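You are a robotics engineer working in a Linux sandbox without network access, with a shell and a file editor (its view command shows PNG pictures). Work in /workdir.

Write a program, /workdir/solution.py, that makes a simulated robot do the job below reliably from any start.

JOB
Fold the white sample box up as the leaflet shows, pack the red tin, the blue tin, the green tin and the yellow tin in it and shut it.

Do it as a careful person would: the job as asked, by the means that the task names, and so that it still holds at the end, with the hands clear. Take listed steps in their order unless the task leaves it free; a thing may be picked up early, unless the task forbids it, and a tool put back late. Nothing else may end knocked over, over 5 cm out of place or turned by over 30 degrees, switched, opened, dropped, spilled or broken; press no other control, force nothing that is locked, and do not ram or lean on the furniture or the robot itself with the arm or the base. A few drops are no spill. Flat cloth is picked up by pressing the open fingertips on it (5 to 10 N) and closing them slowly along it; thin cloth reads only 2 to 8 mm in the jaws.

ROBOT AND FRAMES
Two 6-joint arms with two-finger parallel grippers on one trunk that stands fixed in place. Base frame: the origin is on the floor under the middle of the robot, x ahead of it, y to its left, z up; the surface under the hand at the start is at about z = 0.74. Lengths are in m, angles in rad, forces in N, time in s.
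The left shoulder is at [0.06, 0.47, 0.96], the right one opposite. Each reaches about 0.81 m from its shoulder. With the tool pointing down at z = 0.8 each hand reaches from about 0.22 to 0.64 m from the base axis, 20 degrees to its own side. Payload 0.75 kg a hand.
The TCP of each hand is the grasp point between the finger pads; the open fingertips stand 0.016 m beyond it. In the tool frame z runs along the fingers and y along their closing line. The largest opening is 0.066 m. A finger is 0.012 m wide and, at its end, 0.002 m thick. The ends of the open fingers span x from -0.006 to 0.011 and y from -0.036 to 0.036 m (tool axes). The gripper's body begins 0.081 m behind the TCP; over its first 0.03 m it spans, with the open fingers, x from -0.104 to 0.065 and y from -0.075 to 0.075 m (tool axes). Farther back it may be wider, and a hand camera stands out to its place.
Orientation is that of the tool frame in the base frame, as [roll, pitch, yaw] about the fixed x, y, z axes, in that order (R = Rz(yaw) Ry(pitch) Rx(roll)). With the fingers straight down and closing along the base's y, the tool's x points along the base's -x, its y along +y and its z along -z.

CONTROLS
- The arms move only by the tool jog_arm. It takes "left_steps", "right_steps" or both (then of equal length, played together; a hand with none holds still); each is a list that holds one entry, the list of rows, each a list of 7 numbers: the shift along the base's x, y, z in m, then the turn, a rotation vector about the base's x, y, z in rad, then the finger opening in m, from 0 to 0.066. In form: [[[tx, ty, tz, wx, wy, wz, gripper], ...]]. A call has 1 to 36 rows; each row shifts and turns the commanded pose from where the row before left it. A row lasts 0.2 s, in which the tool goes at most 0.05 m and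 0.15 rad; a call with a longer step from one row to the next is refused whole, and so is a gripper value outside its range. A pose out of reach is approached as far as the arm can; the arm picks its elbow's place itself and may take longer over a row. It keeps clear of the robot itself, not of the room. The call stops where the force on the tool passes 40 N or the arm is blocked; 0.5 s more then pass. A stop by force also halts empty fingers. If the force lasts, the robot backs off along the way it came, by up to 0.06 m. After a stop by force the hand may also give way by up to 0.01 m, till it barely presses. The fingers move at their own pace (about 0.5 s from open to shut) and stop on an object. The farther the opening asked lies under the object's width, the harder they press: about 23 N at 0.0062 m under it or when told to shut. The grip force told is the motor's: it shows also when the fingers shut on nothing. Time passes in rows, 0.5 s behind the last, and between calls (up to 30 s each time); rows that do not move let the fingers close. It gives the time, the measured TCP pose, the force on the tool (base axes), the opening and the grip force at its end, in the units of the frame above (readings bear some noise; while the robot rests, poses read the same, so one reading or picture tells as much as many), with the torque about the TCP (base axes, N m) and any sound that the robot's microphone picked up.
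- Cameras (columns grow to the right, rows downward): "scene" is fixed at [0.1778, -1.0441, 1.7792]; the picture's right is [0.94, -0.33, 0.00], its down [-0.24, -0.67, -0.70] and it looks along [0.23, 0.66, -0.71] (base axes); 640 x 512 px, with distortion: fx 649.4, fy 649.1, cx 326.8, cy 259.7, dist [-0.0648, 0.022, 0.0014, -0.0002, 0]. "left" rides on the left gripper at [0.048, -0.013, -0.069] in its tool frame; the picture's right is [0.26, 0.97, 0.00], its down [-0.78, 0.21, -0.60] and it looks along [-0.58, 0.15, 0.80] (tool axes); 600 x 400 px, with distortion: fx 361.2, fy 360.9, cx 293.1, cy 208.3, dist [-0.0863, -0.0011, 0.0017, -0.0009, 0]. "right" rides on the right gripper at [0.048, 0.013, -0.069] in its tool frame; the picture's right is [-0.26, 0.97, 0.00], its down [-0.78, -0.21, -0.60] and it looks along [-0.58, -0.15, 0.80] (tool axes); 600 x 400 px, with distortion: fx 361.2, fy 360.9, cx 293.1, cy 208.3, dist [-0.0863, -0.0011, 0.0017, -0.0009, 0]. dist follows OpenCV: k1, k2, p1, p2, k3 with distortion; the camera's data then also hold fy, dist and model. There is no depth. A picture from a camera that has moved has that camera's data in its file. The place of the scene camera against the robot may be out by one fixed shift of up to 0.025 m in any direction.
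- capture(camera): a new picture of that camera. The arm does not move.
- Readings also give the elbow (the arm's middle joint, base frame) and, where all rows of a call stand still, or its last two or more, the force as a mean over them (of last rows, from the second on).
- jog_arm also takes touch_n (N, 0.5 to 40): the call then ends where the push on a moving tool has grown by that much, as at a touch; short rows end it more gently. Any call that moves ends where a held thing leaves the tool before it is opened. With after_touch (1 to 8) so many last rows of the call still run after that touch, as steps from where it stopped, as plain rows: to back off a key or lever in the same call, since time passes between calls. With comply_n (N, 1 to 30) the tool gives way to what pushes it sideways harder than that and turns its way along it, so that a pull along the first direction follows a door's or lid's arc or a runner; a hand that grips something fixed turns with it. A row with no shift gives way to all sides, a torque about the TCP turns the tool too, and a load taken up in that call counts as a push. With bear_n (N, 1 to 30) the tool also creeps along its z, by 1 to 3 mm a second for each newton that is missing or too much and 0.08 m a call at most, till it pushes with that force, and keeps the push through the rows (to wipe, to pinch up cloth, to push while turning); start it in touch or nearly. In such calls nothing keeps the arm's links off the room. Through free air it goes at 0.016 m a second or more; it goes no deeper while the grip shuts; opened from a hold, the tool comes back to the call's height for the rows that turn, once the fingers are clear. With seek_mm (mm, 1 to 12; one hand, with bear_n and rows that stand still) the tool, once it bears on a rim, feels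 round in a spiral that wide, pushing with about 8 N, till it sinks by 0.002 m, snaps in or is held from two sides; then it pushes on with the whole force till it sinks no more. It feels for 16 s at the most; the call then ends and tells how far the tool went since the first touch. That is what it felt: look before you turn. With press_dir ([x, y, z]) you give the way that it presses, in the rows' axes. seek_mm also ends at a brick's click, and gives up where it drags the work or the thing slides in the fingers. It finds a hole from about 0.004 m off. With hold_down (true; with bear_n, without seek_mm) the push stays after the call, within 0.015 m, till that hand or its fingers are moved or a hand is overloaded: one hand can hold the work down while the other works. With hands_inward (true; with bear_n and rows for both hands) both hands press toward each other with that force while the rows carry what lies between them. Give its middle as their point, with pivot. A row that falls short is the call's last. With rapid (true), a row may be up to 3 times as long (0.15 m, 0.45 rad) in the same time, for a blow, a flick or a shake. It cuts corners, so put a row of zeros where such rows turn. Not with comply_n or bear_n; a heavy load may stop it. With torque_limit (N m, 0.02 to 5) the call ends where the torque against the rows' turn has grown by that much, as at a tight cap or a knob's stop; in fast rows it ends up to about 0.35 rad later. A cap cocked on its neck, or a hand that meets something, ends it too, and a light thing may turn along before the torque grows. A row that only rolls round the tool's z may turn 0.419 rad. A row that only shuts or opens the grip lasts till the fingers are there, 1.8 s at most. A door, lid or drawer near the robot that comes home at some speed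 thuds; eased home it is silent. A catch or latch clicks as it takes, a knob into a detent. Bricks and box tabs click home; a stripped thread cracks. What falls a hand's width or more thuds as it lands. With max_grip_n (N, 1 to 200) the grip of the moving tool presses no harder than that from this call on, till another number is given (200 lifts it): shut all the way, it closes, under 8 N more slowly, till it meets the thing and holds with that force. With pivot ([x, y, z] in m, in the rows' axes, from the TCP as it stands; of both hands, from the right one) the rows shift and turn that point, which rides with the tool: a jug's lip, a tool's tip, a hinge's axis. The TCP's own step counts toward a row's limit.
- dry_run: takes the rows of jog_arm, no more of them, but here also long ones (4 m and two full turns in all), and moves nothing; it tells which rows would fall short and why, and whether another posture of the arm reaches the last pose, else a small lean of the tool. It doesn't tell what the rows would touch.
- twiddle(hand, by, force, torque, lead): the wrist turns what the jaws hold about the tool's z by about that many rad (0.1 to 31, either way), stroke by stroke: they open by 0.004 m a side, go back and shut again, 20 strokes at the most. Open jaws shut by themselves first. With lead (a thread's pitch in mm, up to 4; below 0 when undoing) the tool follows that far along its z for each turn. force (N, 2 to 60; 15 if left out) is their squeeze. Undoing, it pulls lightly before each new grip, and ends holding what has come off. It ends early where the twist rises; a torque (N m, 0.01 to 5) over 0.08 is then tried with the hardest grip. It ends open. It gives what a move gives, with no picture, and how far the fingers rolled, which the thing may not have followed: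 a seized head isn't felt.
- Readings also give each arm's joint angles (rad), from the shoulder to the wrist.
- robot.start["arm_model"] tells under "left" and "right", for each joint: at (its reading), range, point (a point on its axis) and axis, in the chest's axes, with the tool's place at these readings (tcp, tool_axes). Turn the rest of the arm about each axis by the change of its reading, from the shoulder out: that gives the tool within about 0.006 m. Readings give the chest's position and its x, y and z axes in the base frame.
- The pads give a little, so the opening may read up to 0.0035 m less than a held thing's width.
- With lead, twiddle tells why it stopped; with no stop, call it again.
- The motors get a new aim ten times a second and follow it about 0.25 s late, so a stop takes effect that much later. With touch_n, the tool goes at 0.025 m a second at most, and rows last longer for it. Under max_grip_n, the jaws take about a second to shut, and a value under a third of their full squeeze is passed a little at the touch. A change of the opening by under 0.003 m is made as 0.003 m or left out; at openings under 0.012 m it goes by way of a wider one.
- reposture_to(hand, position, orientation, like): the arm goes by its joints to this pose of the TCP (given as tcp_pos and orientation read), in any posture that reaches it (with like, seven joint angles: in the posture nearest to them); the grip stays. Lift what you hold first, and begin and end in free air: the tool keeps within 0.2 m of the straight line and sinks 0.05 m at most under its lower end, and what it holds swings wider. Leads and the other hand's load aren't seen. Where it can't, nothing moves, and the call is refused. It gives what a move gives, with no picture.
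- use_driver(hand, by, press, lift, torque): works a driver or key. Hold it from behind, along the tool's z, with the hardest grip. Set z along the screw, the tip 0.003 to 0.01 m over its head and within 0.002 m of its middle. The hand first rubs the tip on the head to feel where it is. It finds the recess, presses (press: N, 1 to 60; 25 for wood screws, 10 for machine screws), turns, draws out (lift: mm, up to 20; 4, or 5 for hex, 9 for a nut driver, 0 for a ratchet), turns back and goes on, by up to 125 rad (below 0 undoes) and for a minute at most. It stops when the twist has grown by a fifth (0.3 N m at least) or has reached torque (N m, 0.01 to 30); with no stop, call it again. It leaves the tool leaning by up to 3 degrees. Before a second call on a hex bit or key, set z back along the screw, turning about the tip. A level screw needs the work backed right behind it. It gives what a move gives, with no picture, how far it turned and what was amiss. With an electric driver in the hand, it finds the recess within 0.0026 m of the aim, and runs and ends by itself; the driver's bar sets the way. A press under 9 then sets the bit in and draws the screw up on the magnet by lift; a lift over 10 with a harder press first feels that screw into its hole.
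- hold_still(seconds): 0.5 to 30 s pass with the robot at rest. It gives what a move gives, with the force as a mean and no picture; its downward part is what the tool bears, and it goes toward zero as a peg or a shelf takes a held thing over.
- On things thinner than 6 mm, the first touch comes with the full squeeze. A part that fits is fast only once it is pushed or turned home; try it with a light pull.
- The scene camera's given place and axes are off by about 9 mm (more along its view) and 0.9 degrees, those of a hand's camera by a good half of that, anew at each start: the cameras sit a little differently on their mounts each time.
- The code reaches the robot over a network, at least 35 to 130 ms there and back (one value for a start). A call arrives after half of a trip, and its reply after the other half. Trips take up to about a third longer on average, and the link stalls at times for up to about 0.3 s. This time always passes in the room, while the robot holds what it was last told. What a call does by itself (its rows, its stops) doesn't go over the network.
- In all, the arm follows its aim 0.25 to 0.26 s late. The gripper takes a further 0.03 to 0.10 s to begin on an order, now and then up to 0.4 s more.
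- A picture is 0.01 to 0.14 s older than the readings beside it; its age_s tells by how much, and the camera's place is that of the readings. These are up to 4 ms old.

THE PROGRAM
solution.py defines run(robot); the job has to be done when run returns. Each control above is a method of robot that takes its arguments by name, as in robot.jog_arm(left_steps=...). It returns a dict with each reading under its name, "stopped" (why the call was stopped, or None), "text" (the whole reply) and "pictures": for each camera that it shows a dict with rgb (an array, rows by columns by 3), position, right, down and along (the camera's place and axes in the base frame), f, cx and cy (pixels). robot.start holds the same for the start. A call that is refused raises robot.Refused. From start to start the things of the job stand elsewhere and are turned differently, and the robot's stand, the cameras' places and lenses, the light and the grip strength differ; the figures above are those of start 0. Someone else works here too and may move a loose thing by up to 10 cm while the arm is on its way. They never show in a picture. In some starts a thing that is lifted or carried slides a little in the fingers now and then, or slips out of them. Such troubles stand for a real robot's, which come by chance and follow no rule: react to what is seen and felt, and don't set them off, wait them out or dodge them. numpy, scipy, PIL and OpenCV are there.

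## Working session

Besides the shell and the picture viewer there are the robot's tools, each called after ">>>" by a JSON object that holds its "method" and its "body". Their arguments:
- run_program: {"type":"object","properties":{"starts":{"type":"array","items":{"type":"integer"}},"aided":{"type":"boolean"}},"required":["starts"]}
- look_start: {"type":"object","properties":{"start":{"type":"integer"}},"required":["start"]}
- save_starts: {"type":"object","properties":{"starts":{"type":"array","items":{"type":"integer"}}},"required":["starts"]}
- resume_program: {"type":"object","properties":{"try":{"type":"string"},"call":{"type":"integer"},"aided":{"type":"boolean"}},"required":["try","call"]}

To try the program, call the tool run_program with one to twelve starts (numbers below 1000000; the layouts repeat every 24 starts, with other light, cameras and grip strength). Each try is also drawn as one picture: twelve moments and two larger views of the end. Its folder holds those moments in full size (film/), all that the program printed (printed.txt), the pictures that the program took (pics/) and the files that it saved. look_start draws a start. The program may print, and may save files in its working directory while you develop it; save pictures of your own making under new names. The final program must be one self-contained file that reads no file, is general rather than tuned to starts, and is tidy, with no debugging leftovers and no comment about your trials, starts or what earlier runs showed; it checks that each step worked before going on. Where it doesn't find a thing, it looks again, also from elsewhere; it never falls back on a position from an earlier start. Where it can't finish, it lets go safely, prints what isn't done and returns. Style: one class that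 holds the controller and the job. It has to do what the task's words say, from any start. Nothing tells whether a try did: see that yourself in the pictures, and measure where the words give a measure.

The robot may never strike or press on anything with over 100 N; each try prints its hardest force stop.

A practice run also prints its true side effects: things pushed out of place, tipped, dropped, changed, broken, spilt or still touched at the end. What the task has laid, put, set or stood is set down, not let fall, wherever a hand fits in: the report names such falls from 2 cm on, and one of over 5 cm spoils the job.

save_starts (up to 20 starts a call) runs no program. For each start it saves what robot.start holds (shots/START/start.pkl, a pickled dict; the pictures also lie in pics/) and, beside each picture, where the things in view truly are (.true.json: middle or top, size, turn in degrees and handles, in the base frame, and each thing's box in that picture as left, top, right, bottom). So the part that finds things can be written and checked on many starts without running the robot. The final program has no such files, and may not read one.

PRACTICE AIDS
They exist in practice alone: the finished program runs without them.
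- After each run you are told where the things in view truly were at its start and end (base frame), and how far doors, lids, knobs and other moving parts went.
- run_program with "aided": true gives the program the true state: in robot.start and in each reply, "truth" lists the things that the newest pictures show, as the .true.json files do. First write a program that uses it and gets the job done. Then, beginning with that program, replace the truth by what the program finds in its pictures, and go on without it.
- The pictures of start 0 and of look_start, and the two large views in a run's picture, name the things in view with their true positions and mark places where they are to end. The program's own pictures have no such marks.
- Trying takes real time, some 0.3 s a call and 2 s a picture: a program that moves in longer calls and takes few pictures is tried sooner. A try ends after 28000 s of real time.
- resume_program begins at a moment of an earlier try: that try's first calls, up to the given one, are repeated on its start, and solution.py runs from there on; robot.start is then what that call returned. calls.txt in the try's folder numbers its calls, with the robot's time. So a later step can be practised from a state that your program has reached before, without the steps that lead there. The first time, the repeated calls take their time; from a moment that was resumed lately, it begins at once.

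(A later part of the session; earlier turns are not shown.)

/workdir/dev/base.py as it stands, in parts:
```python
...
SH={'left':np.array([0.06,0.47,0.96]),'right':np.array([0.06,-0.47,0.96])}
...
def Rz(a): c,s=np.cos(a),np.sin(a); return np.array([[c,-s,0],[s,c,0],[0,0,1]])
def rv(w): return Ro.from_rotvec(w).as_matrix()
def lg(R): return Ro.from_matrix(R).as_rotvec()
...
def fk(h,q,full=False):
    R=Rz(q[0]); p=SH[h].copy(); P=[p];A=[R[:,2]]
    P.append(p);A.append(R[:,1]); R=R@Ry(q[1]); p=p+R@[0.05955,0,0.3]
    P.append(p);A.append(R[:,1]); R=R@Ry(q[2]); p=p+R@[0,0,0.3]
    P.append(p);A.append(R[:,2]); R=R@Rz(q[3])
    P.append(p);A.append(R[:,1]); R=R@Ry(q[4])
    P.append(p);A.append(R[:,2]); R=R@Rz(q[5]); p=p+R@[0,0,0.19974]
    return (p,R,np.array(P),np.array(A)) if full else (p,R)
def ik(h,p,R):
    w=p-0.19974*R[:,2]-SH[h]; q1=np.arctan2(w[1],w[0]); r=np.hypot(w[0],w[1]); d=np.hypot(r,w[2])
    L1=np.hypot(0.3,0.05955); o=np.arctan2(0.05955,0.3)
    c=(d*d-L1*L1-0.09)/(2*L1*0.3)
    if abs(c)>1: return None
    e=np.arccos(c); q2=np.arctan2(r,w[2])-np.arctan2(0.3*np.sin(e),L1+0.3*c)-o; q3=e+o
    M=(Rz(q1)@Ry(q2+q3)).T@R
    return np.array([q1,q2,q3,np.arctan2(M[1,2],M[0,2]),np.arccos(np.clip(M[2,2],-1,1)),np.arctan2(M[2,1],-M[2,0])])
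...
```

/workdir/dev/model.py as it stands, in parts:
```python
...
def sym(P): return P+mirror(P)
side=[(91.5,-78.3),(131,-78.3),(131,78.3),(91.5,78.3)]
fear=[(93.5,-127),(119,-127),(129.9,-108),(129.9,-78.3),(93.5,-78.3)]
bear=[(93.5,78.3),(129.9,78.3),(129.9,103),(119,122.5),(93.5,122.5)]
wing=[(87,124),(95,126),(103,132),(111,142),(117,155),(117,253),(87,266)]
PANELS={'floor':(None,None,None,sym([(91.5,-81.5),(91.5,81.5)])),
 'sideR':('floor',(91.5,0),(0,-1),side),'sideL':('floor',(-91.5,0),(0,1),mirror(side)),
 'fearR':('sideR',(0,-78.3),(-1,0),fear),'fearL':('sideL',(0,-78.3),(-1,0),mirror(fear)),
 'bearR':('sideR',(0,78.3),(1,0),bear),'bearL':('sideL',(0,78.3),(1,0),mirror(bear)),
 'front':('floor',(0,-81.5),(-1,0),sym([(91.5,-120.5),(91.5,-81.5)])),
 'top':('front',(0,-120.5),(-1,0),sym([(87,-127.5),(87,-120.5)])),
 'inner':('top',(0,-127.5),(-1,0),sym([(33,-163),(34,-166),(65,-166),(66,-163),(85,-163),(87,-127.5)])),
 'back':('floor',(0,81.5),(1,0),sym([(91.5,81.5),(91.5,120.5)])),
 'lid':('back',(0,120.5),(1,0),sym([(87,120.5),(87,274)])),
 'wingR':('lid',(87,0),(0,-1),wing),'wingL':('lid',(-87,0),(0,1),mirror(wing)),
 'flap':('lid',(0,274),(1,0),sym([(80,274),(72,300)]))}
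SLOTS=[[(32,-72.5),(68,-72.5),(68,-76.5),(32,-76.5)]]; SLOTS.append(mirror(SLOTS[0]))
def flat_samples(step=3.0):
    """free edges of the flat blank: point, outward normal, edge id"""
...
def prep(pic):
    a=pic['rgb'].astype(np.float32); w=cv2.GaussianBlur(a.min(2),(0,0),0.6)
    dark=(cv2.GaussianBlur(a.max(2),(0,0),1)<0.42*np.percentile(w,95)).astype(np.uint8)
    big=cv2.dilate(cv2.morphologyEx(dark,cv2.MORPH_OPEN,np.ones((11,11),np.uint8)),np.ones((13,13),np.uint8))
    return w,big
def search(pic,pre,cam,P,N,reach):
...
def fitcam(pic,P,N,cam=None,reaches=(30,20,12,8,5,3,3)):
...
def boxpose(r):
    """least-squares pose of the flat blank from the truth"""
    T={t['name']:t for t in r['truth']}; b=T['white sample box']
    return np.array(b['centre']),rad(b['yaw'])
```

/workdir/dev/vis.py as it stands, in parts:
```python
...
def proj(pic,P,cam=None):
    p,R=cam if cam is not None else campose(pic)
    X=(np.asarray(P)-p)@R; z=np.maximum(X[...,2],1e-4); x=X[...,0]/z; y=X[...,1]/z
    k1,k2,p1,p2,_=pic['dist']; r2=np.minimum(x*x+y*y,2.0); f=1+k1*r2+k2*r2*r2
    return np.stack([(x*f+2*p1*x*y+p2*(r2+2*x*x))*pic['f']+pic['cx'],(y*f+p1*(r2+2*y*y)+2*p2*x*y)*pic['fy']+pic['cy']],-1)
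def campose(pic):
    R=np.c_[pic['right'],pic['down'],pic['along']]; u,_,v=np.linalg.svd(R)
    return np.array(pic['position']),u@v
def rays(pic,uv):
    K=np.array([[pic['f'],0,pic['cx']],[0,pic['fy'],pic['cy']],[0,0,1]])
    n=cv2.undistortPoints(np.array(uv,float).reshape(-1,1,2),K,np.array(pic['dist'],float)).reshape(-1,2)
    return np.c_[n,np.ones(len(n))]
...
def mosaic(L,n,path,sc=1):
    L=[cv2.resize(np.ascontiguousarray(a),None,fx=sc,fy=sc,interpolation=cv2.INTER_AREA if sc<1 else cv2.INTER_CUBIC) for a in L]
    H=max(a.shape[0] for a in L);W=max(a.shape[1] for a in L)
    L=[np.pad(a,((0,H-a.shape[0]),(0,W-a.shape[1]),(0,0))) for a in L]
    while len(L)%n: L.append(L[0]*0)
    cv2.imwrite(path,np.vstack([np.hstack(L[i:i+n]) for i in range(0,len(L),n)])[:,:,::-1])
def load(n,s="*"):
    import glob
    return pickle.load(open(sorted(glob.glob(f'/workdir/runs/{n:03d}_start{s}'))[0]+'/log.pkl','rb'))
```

View /workdir/v/a.png

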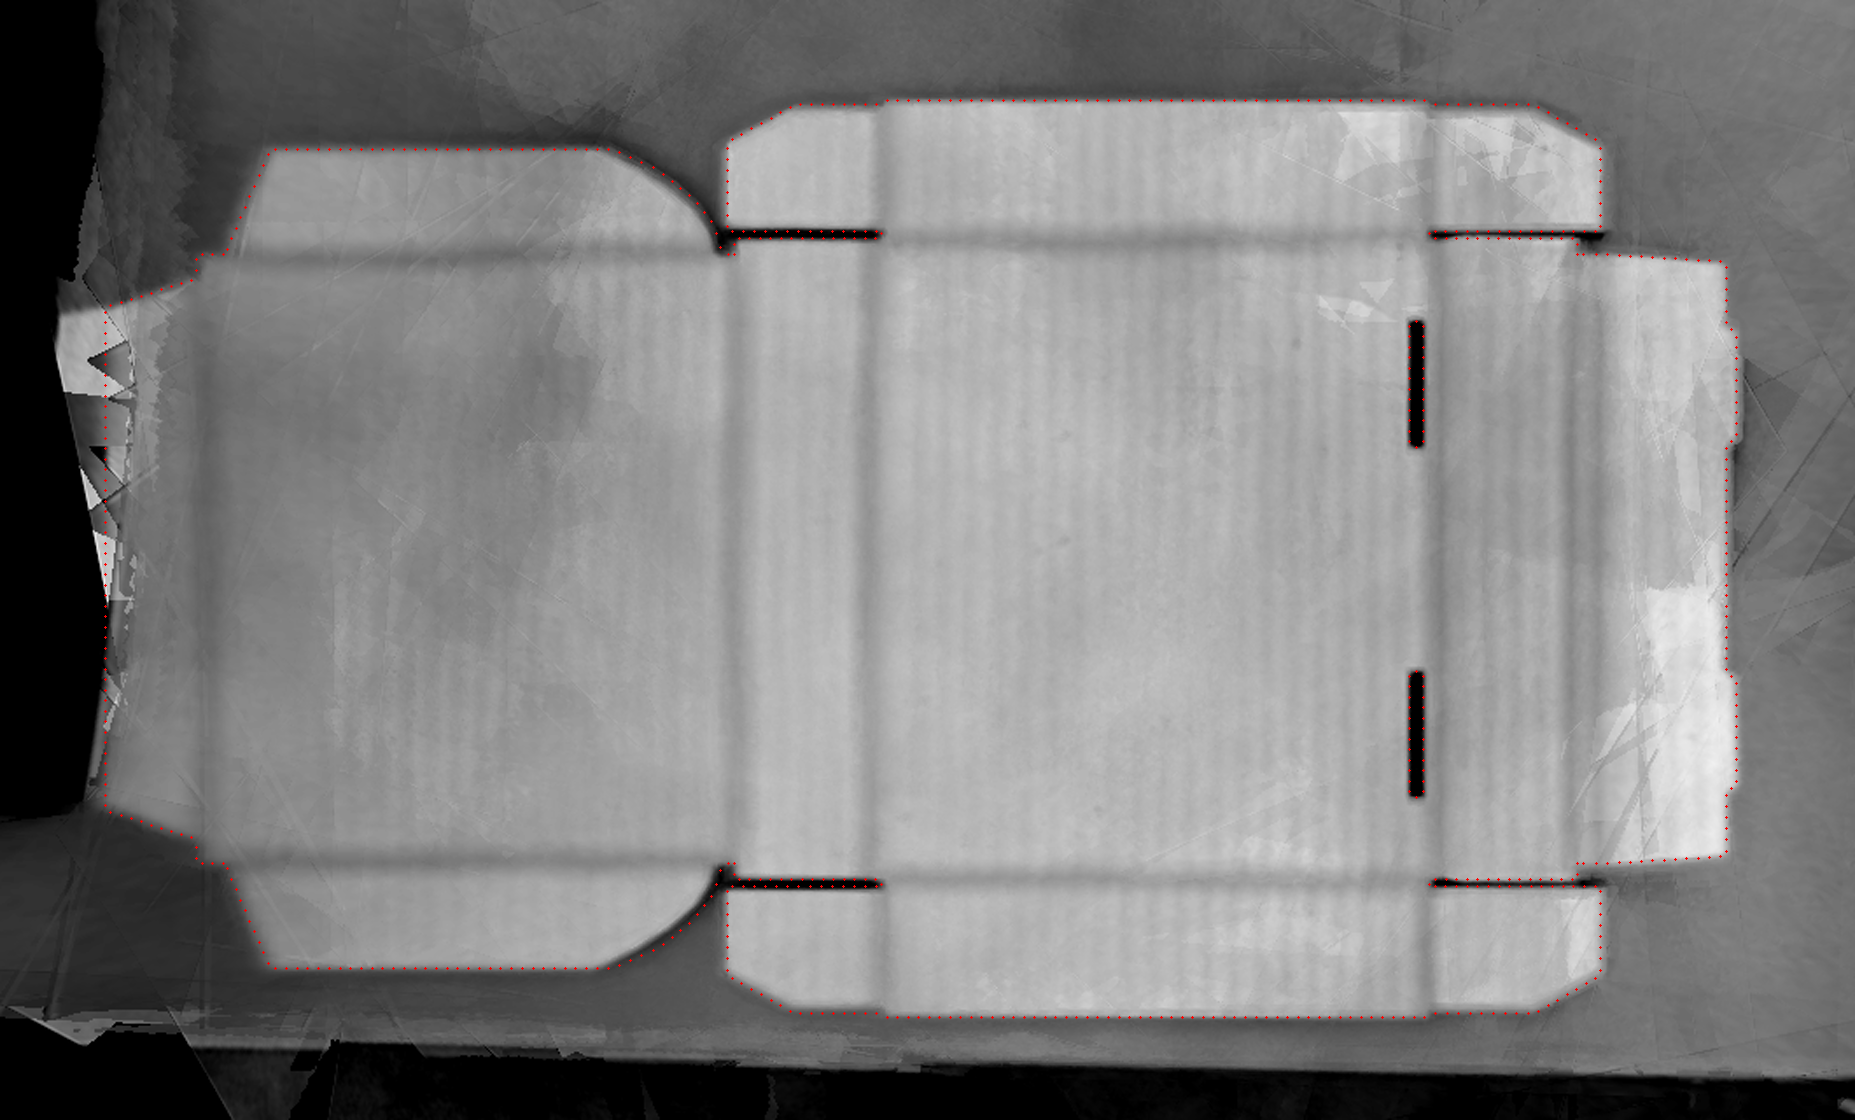

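```bash
cd /workdir/dev; cat > a2.py <<'E'
from model import *
import collections
S,names=flat_samples()
out={};E=collections.defaultdict(list)
for st in(7,17):
    L=load(6,st); c,yaw=boxpose(L[0][2])
    P=np.c_[S[:,:2],0*S[:,0]]@Rz(yaw).T+[c[0],c[1],0.743]; N=np.c_[S[:,2:4],0*S[:,0]]@Rz(yaw).T
    C=[(i,k['camera'],r['pictures'][k['camera']]) for i,(n,k,r) in enumerate(L) if n=='capture'][1:53]
    for i,h,pic in C:
        cam,x,m=fitcam(pic,P,N,reaches=(30,20,12,8,5,3,2))
        out[st,i]=(h,cam,m,L[i-1][2][h+'_tcp_pos'],L[i-1][2][h+'_orientation'])
        if (abs(m['r'])<1).sum()<200: continue
        U,n,good=search(pic,prep(pic),cam,P,N,4); idx=np.where(good)[0]
        d=rays(pic,U[good])@cam[1].T; X=cam[0]+d*((0.743-cam[0][2])/d[:,2:]); off=((X-P[idx])*N[idx]).sum(1)*1000
        for j,o in zip(idx,off):
            nm,a,b=names[int(S[j,4])]; u=S[j,5]
            if a[0]+b[0]<0: a,b,u=(-b[0],b[1]),(-a[0],a[1]),1-u
            E[nm.rstrip('LR'),tuple(map(float,a)),tuple(map(float,b))].append((u,o))
pickle.dump(out,open('fits.pkl','wb'))
for k,v in E.items():
    v=np.array(v); print(*k,len(v),np.round([np.median(v[v[:,0]<=.5,1]),np.median(v[v[:,0]>=.5,1])],2))
E
python3 a2.py 2>&1 | tail -40
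```

```text
  return _methods._mean(a, axis=axis, dtype=dtype,
numpy/_core/_methods.py:144: RuntimeWarning: invalid value encountered in scalar divide
  ret = ret.dtype.type(ret / rcount)
floor (91.5, -81.5) (91.5, 81.5) 234 [-0.23 -0.15]
side (91.5, -78.3) (131.0, -78.3) 115 [-0.04   nan]
side (131.0, -78.3) (131.0, 78.3) 5441 [-0.04 -0.3 ]
side (131.0, 78.3) (91.5, 78.3) 116 [  nan -0.27]
fear (93.5, -127.0) (119.0, -127.0) 583 [0.55 0.48]
fear (119.0, -127.0) (129.9, -108.0) 479 [-0.14 -0.53]
fear (129.9, -108.0) (129.9, -78.3) 707 [-0.92 -0.94]
fear (93.5, -78.3) (93.5, -127.0) 1613 [-0.98 -0.83]
bear (129.9, 78.3) (129.9, 103.0) 814 [-1.53 -1.56]
bear (129.9, 103.0) (119.0, 122.5) 685 [-0.68 -0.26]
bear (119.0, 122.5) (93.5, 122.5) 836 [1.02 1.35]
bear (93.5, 122.5) (93.5, 78.3) 1610 [-1.09 -1.05]
front (91.5, -120.5) (91.5, -81.5) 1336 [0.2  0.26]
front (-91.5, -120.5) (91.5, -120.5) 158 [-0.12  0.04]
top (87.0, -127.5) (87.0, -120.5) 165 [0.39 0.53]
inner (33.0, -163.0) (34.0, -166.0) 61 [0.12 0.12]
inner (34.0, -166.0) (65.0, -166.0) 590 [-0.01 -0.01]
inner (65.0, -166.0) (66.0, -163.0) 50 [0.15 0.15]
inner (66.0, -163.0) (85.0, -163.0) 317 [ 0.01 -0.07]
inner (85.0, -163.0) (87.0, -127.5) 743 [-0.05  0.27]
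inner (-33.0, -163.0) (33.0, -163.0) 686 [-0.05 -0.04]
back (91.5, 81.5) (91.5, 120.5) 1548 [-0.19 -0.15]
back (91.5, 120.5) (-91.5, 120.5) 229 [ 0.06 -0.34]
lid (87.0, 120.5) (87.0, 274.0) 268 [ 0.07 -0.42]
lid (87.0, 274.0) (-87.0, 274.0) 110 [-2.81 -3.41]
wing (87.0, 124.0) (95.0, 126.0) 222 [-1.81 -1.9 ]
wing (95.0, 126.0) (103.0, 132.0) 317 [-2.2  -2.26]
wing (103.0, 132.0) (111.0, 142.0) 404 [-2.51 -2.59]
wing (111.0, 142.0) (117.0, 155.0) 388 [-2.49 -2.05]
wing (117.0, 155.0) (117.0, 253.0) 2715 [0.11 0.03]
wing (117.0, 253.0) (87.0, 266.0) 619 [-0.22 -0.93]
flap (72.0, 300.0) (-72.0, 300.0) 896 [0.31 0.07]
flap (80.0, 274.0) (72.0, 300.0) 418 [-0.08 -1.04]
slot (32.0, -72.5) (68.0, -72.5) 1459 [-0.15 -0.15]
slot (68.0, -76.5) (32.0, -76.5) 1435 [-0.17 -0.17]
slot (32.0, -76.5) (32.0, -72.5) 118 [-0.18 -0.18]
slot (68.0, -72.5) (68.0, -76.5) 118 [-0.29 -0.29]
```

```bash
cd /workdir/dev; python3 - <<'E'
s=open('model.py').read()
s=s.replace("side=[(91.5,-78.3),(131,-78.3),(131,78.3),(91.5,78.3)]","side=[(91.5,-78.3),(130.8,-78.3),(130.8,78.3),(91.5,78.3)]")
s=s.replace("fear=[(93.5,-127),(119,-127),(129.9,-108),(129.9,-78.3),(93.5,-78.3)]","fear=[(94.4,-127.5),(118.6,-127.5),(129,-108.5),(129,-78.3),(94.4,-78.3)]")
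s=s.replace("bear=[(93.5,78.3),(129.9,78.3),(129.9,103),(119,122.5),(93.5,122.5)]","bear=[(94.5,78.3),(128.6,78.3),(128.6,104),(118.4,124),(94.5,124)]")
s=s.replace("wing=[(87,124),(95,126),(103,132),(111,142),(117,155),(117,253),(87,266)]","wing=[(87.2,126),(94.5,128.2),(101.5,134),(109,144),(117.3,160),(117.3,253),(87.2,265.5)]")
s=s.replace("sym([(87,120.5),(87,274)])","sym([(87.2,120.5),(87.2,272)])").replace("(0,274),(1,0),sym([(80,274),(72,300)])","(0,272),(1,0),sym([(81,272),(71,300.5)])").replace("(87,0)","(87.2,0)").replace("(-87,0)","(-87.2,0)")
s=s.replace("sym([(87,-127.5),(87,-120.5)])","sym([(87.3,-127.5),(87.3,-120.5)])").replace("(85,-163),(87,-127.5)","(85,-163),(87.3,-127.5)")
open('model.py','w').write(s)
E
python3 a2.py 2>&1 | grep -E "^(side|fear|bear|wing|lid|flap)" | awk '$(NF-2)>0' | cut -c1-80 | awk '{printf "%s; ",$0}'; echo
cat > a3.py <<'E'
from model import *
from scipy.optimize import least_squares
F=pickle.load(open('fits.pkl','rb'))
def gtau(h,q):
    p,R,P,A=fk(h,q,True)
    M=[(0.79,P[1]+0.85*(P[2]-P[1]),1),(0.73,P[2]+0.62*(P[3]-P[2]),2),(0.71,P[3]+R@[-0.02,0,0.10],5)]
    return np.array([sum(A[j]@np.cross(c-P[j],[0,0,-9.81*m]) for m,c,l in M if l>=j) for j in range(6)])
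for st in(7,17):
  L=load(6,st); c,yaw=boxpose(L[0][2])
  for h in SH:
    D=[];prev=None
    for (s,i),(hh,cam,m,p,o) in F.items():
        if s!=st or hh!=h: continue
        R=Ro.from_euler('xyz',o).as_matrix(); p=np.array(p); cp,cR=campose(L[i][2]['pictures'][h]); q=ik(h,p,R)
        dr=np.sign(q-prev) if prev is not None else 0*q; prev=q
        if (abs(m['r'])<1).sum()<0.75*len(m['r']): continue
        W=np.linalg.cholesky(np.linalg.inv(np.linalg.inv(m['H'])*4+np.diag([3e-4]*3+[1e-3]*3)**2)).T
        D.append((q,gtau(h,q),dr,R.T@(cp-p),R.T@cR,cam,W))
    def res(x,mode,tip=False):
        o=[]
        for q,g,dr,mp,mR,cam,W in D:
            dq=x[:6]+(x[12:18]*g if mode>0 else 0)+(x[18:24]*np.tanh(g/0.05) if mode>1 else 0)+(x[24:30]*dr if mode>2 else 0)
            p,R=fk(h,q+dq); p=p+x[30:33]
            cp=p+R@(mp+x[6:9]); cR=R@rv(x[9:12])@mR
            e=np.r_[cam[0]-cp,lg(cam[1]@cR.T)]
            o.append(np.r_[e[:3]+np.cross(e[3:],p+R[:,2]*.016-cp),e[3:]] if tip else W@e)
        if tip: return np.array(o)
        return np.r_[np.ravel(o),x/np.r_[[.05]*6,[.005]*3,[.01]*3,[.03]*6,[.02]*12,[.005]*3]]
    for mode in (0,1,2,3):
        r=least_squares(res,np.zeros(33),args=(mode,),loss='soft_l1',f_scale=2); x=r.x; e=res(x,mode,True)
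        print(st,h,len(D),'mode',mode,round(r.cost),'tip mm',np.round(1.48*np.median(abs(e[:,:3]),0)*1000,1),'deg',np.round(1.48*deg(np.median(abs(e[:,3:]),0)),2))
    print('  off',np.round(deg(x[:6]),2),'mount',np.round(x[6:9]*1000,1),np.round(deg(x[9:12]),2),'base',np.round(x[30:]*1000,1),'\n  flex',np.round(deg(x[12:18]),2),'lash g',np.round(deg(x[18:24]),2),'lash dir',np.round(deg(x[24:30]),2))
E
python3 a3.py
```

```text
side (91.5, -78.3) (130.8, -78.3) 237 [-0.08 -0.41]; side (130.8, -78.3) (130.8, 78.3) 6385 [-0.06 -0.28]; side (130.8, 78.3) (91.5, 78.3) 272 [-0.09  0.1 ]; fear (94.4, -127.5) (118.6, -127.5) 651 [0.09 0.1 ]; fear (118.6, -127.5) (129.0, -108.5) 525 [-0.02 -0.27]; fear (129.0, -108.5) (129.0, -78.3) 889 [-0.14 -0.25]; fear (94.4, -78.3) (94.4, -127.5) 1833 [-0.53 -0.55]; bear (128.6, 78.3) (128.6, 104.0) 995 [-0.31 -0.25]; bear (128.6, 104.0) (118.4, 124.0) 827 [-0.05 -0.02]; bear (118.4, 124.0) (94.5, 124.0) 902 [0.1 0.2]; bear (94.5, 124.0) (94.5, 78.3) 2148 [-0.13 -0.1 ]; lid (87.2, 120.5) (87.2, 272.0) 405 [ 0.07 -0.35]; lid (87.2, 272.0) (-87.2, 272.0) 129 [-0.93 -1.33]; wing (87.2, 126.0) (94.5, 128.2) 275 [-0.29 -0.07]; wing (94.5, 128.2) (101.5, 134.0) 393 [-0.2  -0.09]; wing (101.5, 134.0) (109.0, 144.0) 494 [-0.09 -0.02]; wing (109.0, 144.0) (117.3, 160.0) 693 [0.08 0.12]; wing (117.3, 160.0) (117.3, 253.0) 2960 [0.16 0.03]; wing (117.3, 253.0) (87.2, 265.5) 704 [-0.21 -0.68]; flap (81.0, 272.0) (71.0, 300.5) 527 [ 0.15 -0.42]; flap (71.0, 300.5) (-71.0, 300.5) 972 [0.29 0.09]; 
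7 left 24 mode 0 224 tip mm [0.9 1.1 1.3] deg [0.08 0.29 0.17]
7 left 24 mode 1 208 tip mm [0.7 0.8 1. ] deg [0.11 0.23 0.2 ]
7 left 24 mode 2 206 tip mm [0.7 0.7 1. ] deg [0.1  0.22 0.22]
7 left 24 mode 3 198 tip mm [0.7 0.9 1.1] deg [0.11 0.23 0.17]
  off [-1.46  0.43 -1.25  2.94 -1.94 -2.78] mount [ 3.5 -0.6 -3.7] [-0.17 -0.36 -0.13] base [-6.4  2.5 -2.3] 
  flex [ 0.   -0.04  0.32 -1.18 -0.64 -0.13] lash g [-0.    0.07 -0.2   0.1   0.05 -0.15] lash dir [-0.   -0.02 -0.06  0.02 -0.05 -0.06]
7 right 26 mode 0 188 tip mm [0.8 0.4 1. ] deg [0.12 0.28 0.09]
7 right 26 mode 1 180 tip mm [0.8 0.5 1. ] deg [0.12 0.31 0.09]
7 right 26 mode 2 179 tip mm [0.8 0.5 1. ] deg [0.11 0.32 0.1 ]
7 right 26 mode 3 176 tip mm [0.9 0.6 0.9] deg [0.13 0.32 0.11]
  off [-1.17  0.01  0.14  1.91  1.01 -2.68] mount [-2.4 -1.3  6.8] [-0.27 -0.04 -0.12] base [1.3 2.8 6.3] 
  flex [0.   0.01 0.11 0.54 0.17 0.17] lash g [-0.    0.    0.02  0.01 -0.06  0.07] lash dir [-0.   -0.03 -0.03  0.01 -0.03  0.01]
17 left 26 mode 0 306 tip mm [0.8 1.  1.2] deg [0.22 0.45 0.23]
17 left 26 mode 1 304 tip mm [1.  1.1 1.3] deg [0.24 0.43 0.24]
17 left 26 mode 2 301 tip mm [1.  1.  1.2] deg [0.21 0.43 0.21]
17 left 26 mode 3 279 tip mm [0.9 1.1 1.3] deg [0.25 0.43 0.15]
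  off [-1.19 -0.81  0.14  2.33 -1.31 -1.73] mount [-8.9  0.3  2.1] [ 0.    0.17 -0.07] base [-1.2  0.6 -5.3] 
  flex [-0.   -0.    0.09  0.63 -0.28 -0.23] lash g [ 0.   -0.13  0.02 -0.11 -0.11  0.26] lash dir [-0.04  0.01 -0.01 -0.01 -0.1  -0.14]
17 right 26 mode 0 257 tip mm [1.  0.6 1.4] deg [0.18 0.23 0.23]
17 right 26 mode 1 248 tip mm [0.8 0.6 1.4] deg [0.16 0.26 0.2 ]
17 right 26 mode 2 243 tip mm [0.9 0.7 1.4] deg [0.16 0.23 0.2 ]
17 right 26 mode 3 229 tip mm [0.9 0.8 1.1] deg [0.17 0.25 0.2 ]
  off [-0.52  0.42 -0.79  0.28 -1.33 -2.69] mount [ 8.5 -1.2 -9.4] [ 0.09  0.14 -0.04] base [-6.1  3.5  2.7] 
  flex [ 0.   -0.01  0.21  0.49 -0.2   0.09] lash g [ 0.    0.07 -0.12 -0.1   0.22  0.12] lash dir [-0.01 -0.06 -0.01 -0.01 -0.01  0.05]
```

```bash
cd /workdir/dev
python3 -c "
from vis import *
L=load(6,7)
ims=[]
for i,h in((9,'right'),(24,'right'),(65,'left'),(129,'left'),(132,'left'),(135,'left')):
    p=L[i][2]['pictures'][h]; a=p['rgb']; a=(255*(a/255.)**0.6).astype(np.uint8)
    ims.append(a[20:230,100:500])
    j=i
    while h+'_grip_width' not in L[j][2]: j-=1
    print(L[j][2][h+'_grip_width'])
mosaic(ims,2,'../v/a.png',2)
"
```

```text
0.0659
0.0659
0.0659
0.04
0.02
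0.0
```

View /workdir/v/a.png

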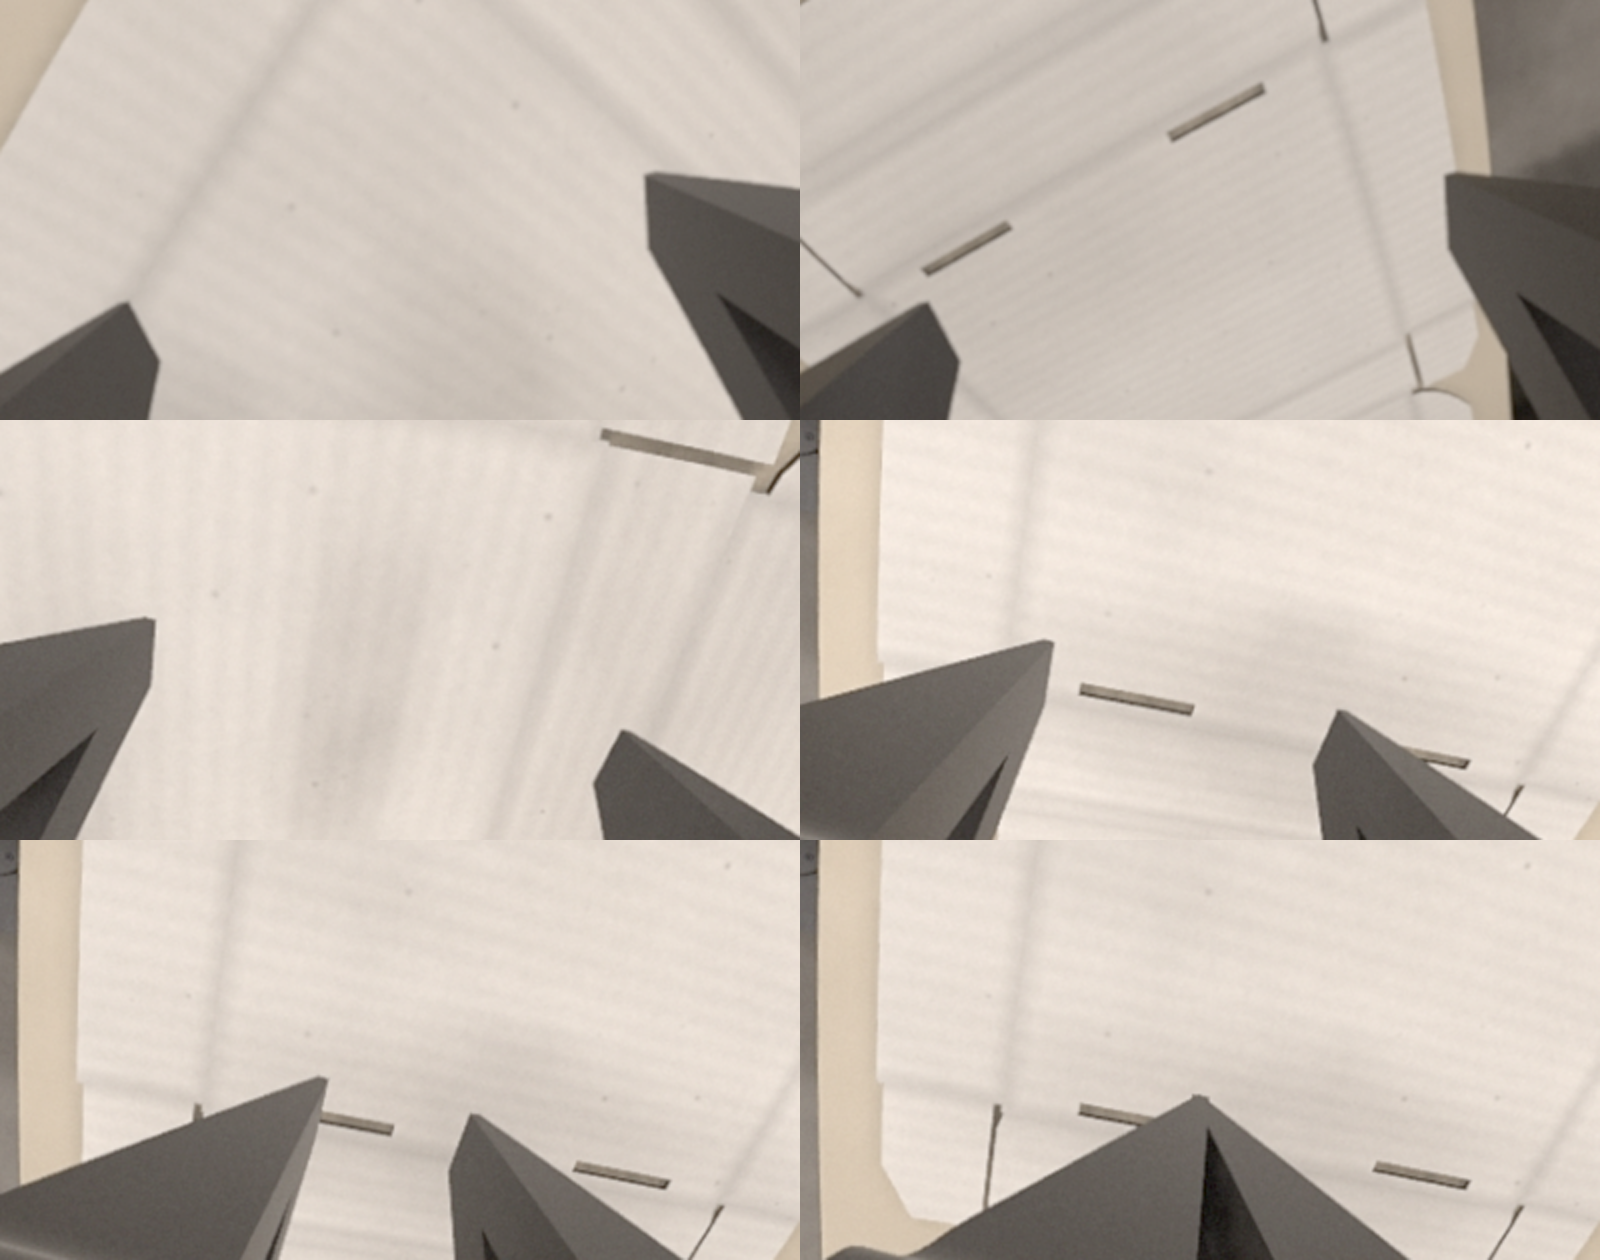

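```bash
cd /workdir/dev; cat > a4.py <<'E'
from model import *
from scipy.optimize import least_squares
D=[]
def add(r,pic,h,key):
    R=Ro.from_euler('xyz',r[h+'_orientation']).as_matrix(); p=np.array(r[h+'_tcp_pos']); cp,cR=campose(pic)
    D.append(dict(pic=pic,cam=(R.T@(cp-p),R.T@cR),g=r[h+'_grip_width'],key=key,w=cv2.GaussianBlur(pic['rgb'].max(2).astype(np.float32),(0,0),0.7)))
k=0
for s in range(24):
    r=pickle.load(open(f'../shots/{s}/start.pkl','rb'))
    for h in SH: add(r,r['pictures'][h],h,k); k+=1
print(np.array([d['cam'][0] for d in D[:6]]),[d['pic']['f'] for d in D[:12]])
for st in(7,17):
    L=load(6,st); last=None; n={'left':0,'right':0}
    for nm,kk,r in L:
        if 'left_tcp_pos' in r: last=r
        if nm=='capture' and kk['camera']!='scene':
            h=kk['camera']; n[h]+=1; g=last[h+'_grip_width']
            if n[h]<3 or 0.03<g<0.06: add(last,r['pictures'][h],h,k+(h=='right'))
    k+=2
def pts(f,g):
    xa,xb,ya,za,t,dx1,dy1,dx2,dy2=f; O=[];T=[]
    for sg in(1,-1):
        A=np.array([xa,ya+g/2,za]);B=np.array([xb,ya+g/2,za]); d1=np.array([dx1,dy1,-1]); d2=np.array([dx2,dy2,-1]); m=np.array([1,sg,1])
        for u in np.linspace(.002,.022,8): O+=[(A+[0,t,0]+u*d1)*m,(B+u*d2)*m]; T+=[d1*m*sg,-d2*m*sg]
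        for u in np.linspace(.2,.8,6): O.append((A+u*(B-A))*m); T.append(np.array([1,0,0])*sg)
    return np.array(O),np.array(T)
f0=np.array([.007,-.003,0,.016,.001,.42,.35,-.42,.05]); x=np.r_[f0,np.zeros(3*k)]
for reach in(45,30,20,10,5,3):
    M=[]
    for d in D:
        P,T=pts(x[:9],d['g']); cam=(d['cam'][0]+x[9+3*d['key']:][:3],d['cam'][1]); uv=proj(d['pic'],P,cam); t=proj(d['pic'],P+1e-5*T,cam)-uv; t/=np.linalg.norm(t,axis=1)[:,None]; n=np.c_[t[:,1],-t[:,0]]
        s=np.arange(-reach,reach,.25); X=(uv[:,None]+s[None,:,None]*n[:,None]).astype(np.float32); I=cv2.remap(d['w'],X[...,0],X[...,1],cv2.INTER_CUBIC,borderMode=1)
        G=ndi.gaussian_filter1d(I,3,axis=1,order=1)*(np.roll(I,12,1)<60); j=G.argmax(1); M.append((uv+s[j,None]*n,n,G.max(1)>1.5))
    def res(x):
        o=[];c={}
        for d,(U,n,gd) in zip(D,M):
            if d['g'] not in c: c[d['g']]=pts(x[:9],d['g'])[0]
            o.append(((proj(d['pic'],c[d['g']],(d['cam'][0]+x[9+3*d['key']:][:3],d['cam'][1]))-U)*n).sum(1)*gd)
        return np.r_[np.ravel(o),x[9:]/.004*0.3,(x[:9]-f0)/[.01,.01,.01,.01,.001,.3,.3,.3,.3]]
    r=least_squares(res,x,loss='soft_l1',f_scale=reach/6,max_nfev=12,x_scale='jac'); x=r.x; print(reach,np.median(abs(r.fun)),x[:9])
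m=x[9:].reshape(-1,3)*1000; print(m.mean(0),m.std(0),abs(m).max(0),m[-4:])
E
python3 a4.py
```

```text
[[ 0.0468 -0.0123 -0.0693]
 [ 0.0486  0.0123 -0.0691]
 [ 0.047  -0.0124 -0.0692]
 [ 0.0493  0.0123 -0.0684]
 [ 0.0486 -0.0133 -0.0692]
 [ 0.0474  0.0133 -0.0692]] [361.2, 361.2, 361.2, 361.2, 361.2, 361.2, 361.2, 361.2, 361.2, 361.2, 361.2, 361.2]
45 1.141619757704753 [ 0.0087 -0.0009 -0.0014  0.0135  0.0029  0.1887  0.901  -0.4426  0.1302]
30 0.49494114363489083 [ 0.0091 -0.0002 -0.0008  0.0142  0.0029  0.2365  0.0782 -0.4032  0.1258]
20 0.39058574068499113 [ 0.0088 -0.0007 -0.0005  0.0149  0.0029  0.2186  0.2784 -0.3927  0.1176]
10 0.3287404872169425 [ 0.008  -0.0017  0.0003  0.0167  0.003   0.1958  0.4285 -0.3803  0.11  ]
5 0.2805445374104994 [ 0.0081 -0.0016  0.0002  0.0164  0.0029  0.1894  0.4671 -0.3717  0.1049]
3 0.14642070114636674 [ 0.0084 -0.0013  0.0001  0.016   0.0028  0.1889  0.4707 -0.3738  0.1051]
[-0.0051  0.3733 -0.2744] [4.515  3.6337 5.7161] [ 9.2446 10.058  18.4158] [[ 4.2087 -1.3719 -3.5988]
 [-1.7958 -1.7911  4.4009]
 [-6.7334 -0.1352  1.3498]
 [ 8.986  -1.6528 -8.9819]]
```

```bash
cd /workdir/dev; sed -i 's/f0=np.array(\[.007,-.003,0,.016,.001,.42,.35,-.42,.05\])/f0=np.array([.0084,-.0013,0,.016,.0013,.38,.35,-.38,.105])/; s/for reach in(45,30,20,10,5,3)/for reach in(55,40,25,15,10,6,4,3)/; s/O+=\[(A+\[0,t,0\]+u\*d1)\*m,(B+u\*d2)\*m\]; T+=\[d1\*m\*sg,-d2\*m\*sg\]/O+=[(A+[0,t,0]+u*d1)*m,(B+u*d2)*m]; T+=[d1*m*sg,-d2*m*sg]/' a4.py; cat >> a4.py <<'E'
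ims=[]
for d in D[-10:-6]+D[:2]:
    a=cv2.resize(d['pic']['rgb'],None,fx=2,fy=2); P,T=pts(x[:9],d['g'])
    for u in proj(d['pic'],P,(d['cam'][0]+x[9+3*d['key']:][:3],d['cam'][1])): cv2.circle(a,tuple(np.round(u*2+.5).astype(int)),2,(255,0,0),-1)
    ims.append(a[140:600])
mosaic(ims,2,'../v/a.png',0.7)
print(np.round(np.median(res(x)[:len(D)*44].reshape(-1,44)[0:48:2],0),1))
E
python3 a4.py | tail -9
```

```text
6 0.28935006987333006 [ 0.0081 -0.0015  0.0003  0.0163  0.0032  0.1926  0.4585 -0.3749  0.1068]
4 0.26192227285066927 [ 0.0083 -0.0014  0.0003  0.0161  0.003   0.1901  0.4665 -0.3734  0.1057]
3 0.1413365475223949 [ 0.0085 -0.0012  0.0001  0.0158  0.003   0.1914  0.4644 -0.3767  0.1065]
[ 0.0466  0.2021 -0.2444] [4.7986 3.603  5.8397] [12.6571 10.0606 18.7877] [[ 4.4096 -1.3926 -3.9401]
 [-1.6104 -1.7758  4.0986]
 [-6.5322 -0.1397  1.0514]
 [ 9.1822 -1.635  -9.3302]]
[ 0.1  0.   0.1  0.1  0.1  0.1  0.1  0.1  0.1  0.1  0.1  0.1  0.   0.1  0.   0.1 -0.  -0.  -0.  -0.  -0.  -0.  -0.   0.1 -0.1  0.1  0.   0.1 -0.   0.1  0.1  0.1 -0.   0.1  0.1  0.   0.1 -0.1  0.
  0.   0.   0.   0.   0. ]
```

View /workdir/v/a.png

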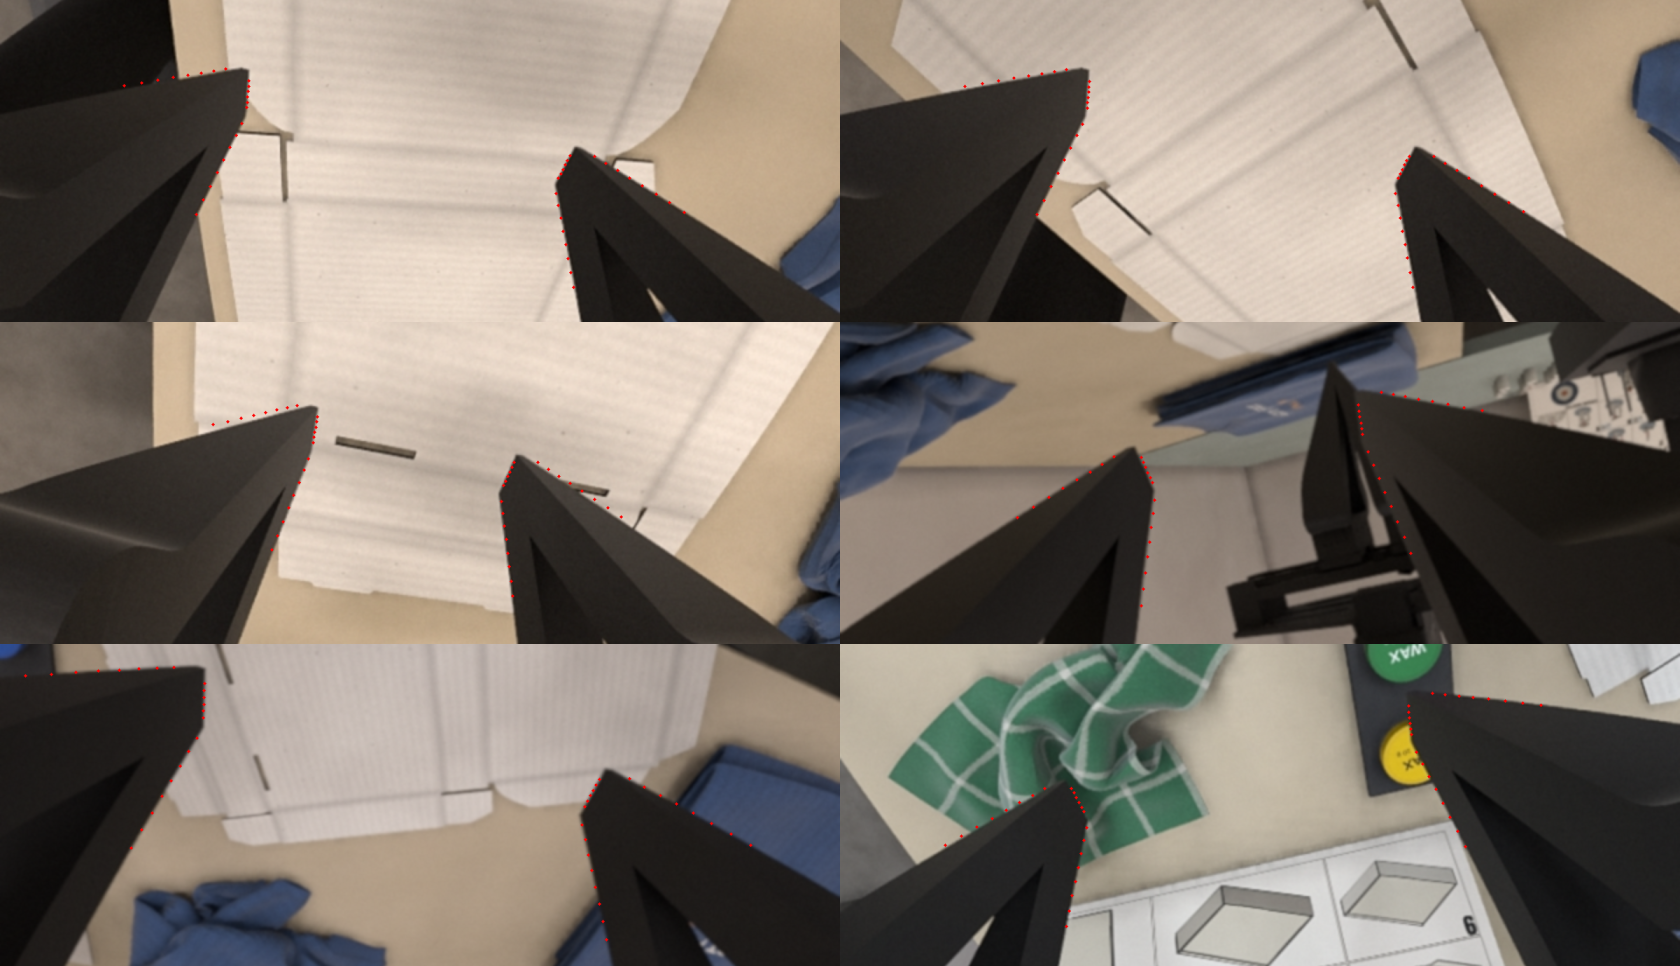

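```bash
cd /workdir/dev; sed -i 's/d1=np.array(\[dx1,dy1,-1\])/d1=np.array([-dx2,dy1,-1])/' a4.py; python3 a4.py | tail -8; python3 - <<'E'
from model import *
from scipy.optimize import least_squares
L=load(6,7); r=L[64][2]; pic=L[65][2]['pictures']['left']; h='left'
R=Ro.from_euler('xyz',r[h+'_orientation']).as_matrix(); p=np.array(r[h+'_tcp_pos']); cp,cR=campose(pic); cam=(R.T@(cp-p),R.T@cR)
U=np.array([[177.5,120],[175.5,153],[410.5,175.5],[397.5,201],[226.5,131.5],[222,163],[369,165.5],[356.5,192.5],[263.5,139.5],[258,170],[335,157.5],[324.5,185.5]])-.25
def f(x):
    P=[[xx,sg*(g/2+x[4]),.016] for g in(.0659,.04,.02) for sg in(-1,1) for xx in(.0084,x[3])]
    return (proj(pic,np.array(P),(cam[0]+x[:3],cam[1]))-U).ravel()
s=least_squares(f,np.zeros(5)); print(s.x*1000,np.round(s.fun,1))
E
```

```text
4 0.3617240400102198 [ 0.0071 -0.0019  0.0005  0.0166  0.0059  0.38    0.1941 -0.2868  0.0689]
3 0.18562051372256597 [ 0.0073 -0.0017  0.0003  0.0163  0.006   0.38    0.1851 -0.2896  0.0696]
[ 0.1301  0.2049 -0.2859] [4.7986 3.6168 5.8258] [12.6081 10.1351 18.7548] [[ 4.4989 -1.3863 -3.9277]
 [-1.5087 -1.7168  4.0337]
 [-6.5898 -0.1322  0.9818]
 [ 9.2922 -1.6426 -9.4748]]
[-0.3  0.1 -0.3  0.1  0.   0.1  0.1  0.1  0.2  0.1  0.2 -0.2  0.2 -0.4  0.2 -0.6  0.1  0.1  0.1  0.1  0.1  0.1  0.2  0.1  0.2  0.1  0.1  0.2  0.1  0.2  0.1  0.2  0.   0.2 -0.   0.2 -0.   0.2 -0.2
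 -0.2 -0.3 -0.3 -0.3 -0.3]
[ 4.538  -0.2054 -2.1571 -1.2062 -0.0496] [ 0.3  0.5 -0.4 -0.6  0.3 -0.2 -0.5  0.7  0.5  0.1 -0.2 -0.5 -0.1 -0.4  0.4  0.1  0.6  0.7 -1.   0.3  0.  -0.6  0.  -0.2]
```

```bash
cd /workdir/dev; python3 - <<'E'
from model import *
from scipy.optimize import least_squares
# silhouette polygon corners from thresholded pictures at three openings
for st,idx in((7,(65,129,132)),(17,(64,128,131))):
  L=load(6,st); h='left'; D=[]
  for i in idx:
    j=i
    while h+'_grip_width' not in L[j][2]: j-=1
    r=L[j][2]; pic=L[i][2]['pictures'][h]
    R=Ro.from_euler('xyz',r[h+'_orientation']).as_matrix(); p=np.array(r[h+'_tcp_pos']); cp,cR=campose(pic)
    D.append((pic,(R.T@(cp-p),R.T@cR),r[h+'_grip_width'],cv2.GaussianBlur(pic['rgb'].max(2).astype(np.float32),(0,0),0.7)))
  def pts(f,g):
    xb,ya,t,dx1,dy1,dx2,dy2=f; O=[];T=[]; xa=.0084; za=.016
    for sg in(1,-1):
        A=np.array([xa,ya+g/2,za]);B=np.array([xb,ya+g/2,za]); d1=np.array([dx1,dy1,-1]); d2=np.array([dx2,dy2,-1]); m=np.array([1,sg,1])
        for u in np.linspace(.002,.022,8): O+=[(A+[0,t,0]+u*d1)*m]; T+=[d1*m*sg]
        for u in np.linspace(.002,.022,8): O+=[(B+u*d2)*m]; T+=[-d2*m*sg]
        for u in np.linspace(.2,.8,6): O.append((A+u*(B-A))*m); T.append(np.array([1,0,0])*sg)
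    return np.array(O),np.array(T)
  x=np.r_[-.0012,0,.0012,.38,.35,-.38,.1,[.0045,-.0002,-.002] if st==7 else [-.0065,0,.001],0,0,0]
  C=lambda d,x:(d[1][0]+x[7:10],rv(x[10:])@d[1][1])
  for reach in(20,10,5,3):
    M=[]
    for d in D:
        P,T=pts(x[:7],d[2]); uv=proj(d[0],P,C(d,x)); t=proj(d[0],P+1e-5*T,C(d,x))-uv; t/=np.linalg.norm(t,axis=1)[:,None]; n=np.c_[t[:,1],-t[:,0]]
        s=np.arange(-reach,reach,.1); X=(uv[:,None]+s[None,:,None]*n[:,None]).astype(np.float32); I=cv2.remap(d[3],X[...,0],X[...,1],cv2.INTER_CUBIC,borderMode=1)
        G=ndi.gaussian_filter1d(I,8,axis=1,order=1); j=G.argmax(1); M.append((uv+s[j,None]*n,n))
    res=lambda x:np.r_[np.ravel([((proj(d[0],pts(x[:7],d[2])[0],C(d,x))-U)*n).sum(1) for d,(U,n) in zip(D,M)]),x[10:]/.03]
    r=least_squares(res,x,loss='cauchy',f_scale=reach/6,x_scale='jac'); x=r.x
  print(x); print(np.round(r.fun[:-3].reshape(6,-1),1))
E
```

```text
[-0.0007 -0.0003  0.0036  0.1076  0.6318 -0.5506  0.1659  0.0027 -0.0094  0.0004 -0.0791  0.0082 -0.0376]
[[ 0.2  0.2  0.2  0.2  0.1  0.   0.1 -0.1 -0.2 -0.3 -0.3 -0.3 -0.1  0.  -0.1 -0.1 -0.2 -0.3 -0.1  0.1  0.2  0. ]
 [ 1.2  1.   0.8  0.7  0.6  0.3  0.1 -0.2 -0.   0.5  0.9  1.4  1.7  2.   2.   2.1  0.7  0.4  0.4  0.1 -0.2 -0.4]
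 [-1.6 -1.7 -1.7 -1.  -1.5 -1.4 -1.5 -1.5  1.6  1.4  1.3  1.   1.1  0.7  0.6  0.3  0.2  0.4  0.4  0.4  0.6  0.7]
 [-0.1 -0.1 -0.2 -0.3 -0.5 -0.6 -0.7 -0.9 -1.2 -1.  -0.9 -0.7 -0.5 -0.8 -0.2  0.  -0.6 -0.8 -1.  -1.2 -1.2 -1.5]
 [-0.6 -0.5 -0.3 -0.1  0.1  0.4  0.6  0.9  0.6  0.2 -0.2 -0.6 -0.9 -1.4 -1.7 -1.9 -0.5 -0.5 -0.4 -0.2 -0.1 -0. ]
 [ 0.   0.   0.1  0.1  0.2  0.2  0.   0.3  0.1 -0.   0.2  0.1 -0.  -0.   0.1  0.1  1.2  1.   0.5 -2.1  0.4  0.2]]
[-0.0011  0.     -0.018   0.34    0.113  -0.3326  0.0909 -0.0058  0.0018  0.0013  0.0129 -0.0032  0.0194]
[[-3.5 -4.2  1.9  1.2 -0.3  1.  -0.1  0.8 -0.1  0.1  0.2  0.1  0.3  0.2  0.2  0.1  0.8  0.6  0.6  0.6  0.4  0.5]
 [ 1.7 -4.   2.2  2.4  2.7  3.1  2.6  3.1  0.5  0.3  0.1 -0.  -0.1 -0.3 -0.5 -0.7 -0.4 -0.5 -0.6 -0.4 -0.3 -0.2]
 [-1.4  0.   0.3  0.7  1.3 -0.3 -1.7 -0.3 -0.5 -0.5 -0.4 -0.5 -0.4 -0.3 -0.2 -0.2  0.2  0.1 -0.1 -0.1 -0.2 -0.2]
 [ 2.6 -1.4  0.1 -0.2 -0.4 -0.2  2.9  1.2  0.4  0.4  0.2  0.3  0.2 -0.1  0.   0.   0.1  0.2  0.1  0.2  0.3  0.3]
 [-0.2  0.4  0.  -1.7 -0.4 -0.7 -0.8  0.4 -0.3 -0.2 -0.1  0.   0.2  0.3  0.4  0.6 -0.  -0.1 -0.1 -0.2 -0.1 -0.3]
 [ 3.8  3.1  3.1  2.9  0.4 -0.7  1.2 -0.1  0.2  0.2  0.1  0.1  0.  -0.1  2.2 -0.3 -0.2 -0.1 -0.1 -0.1  0.   0. ]]
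```

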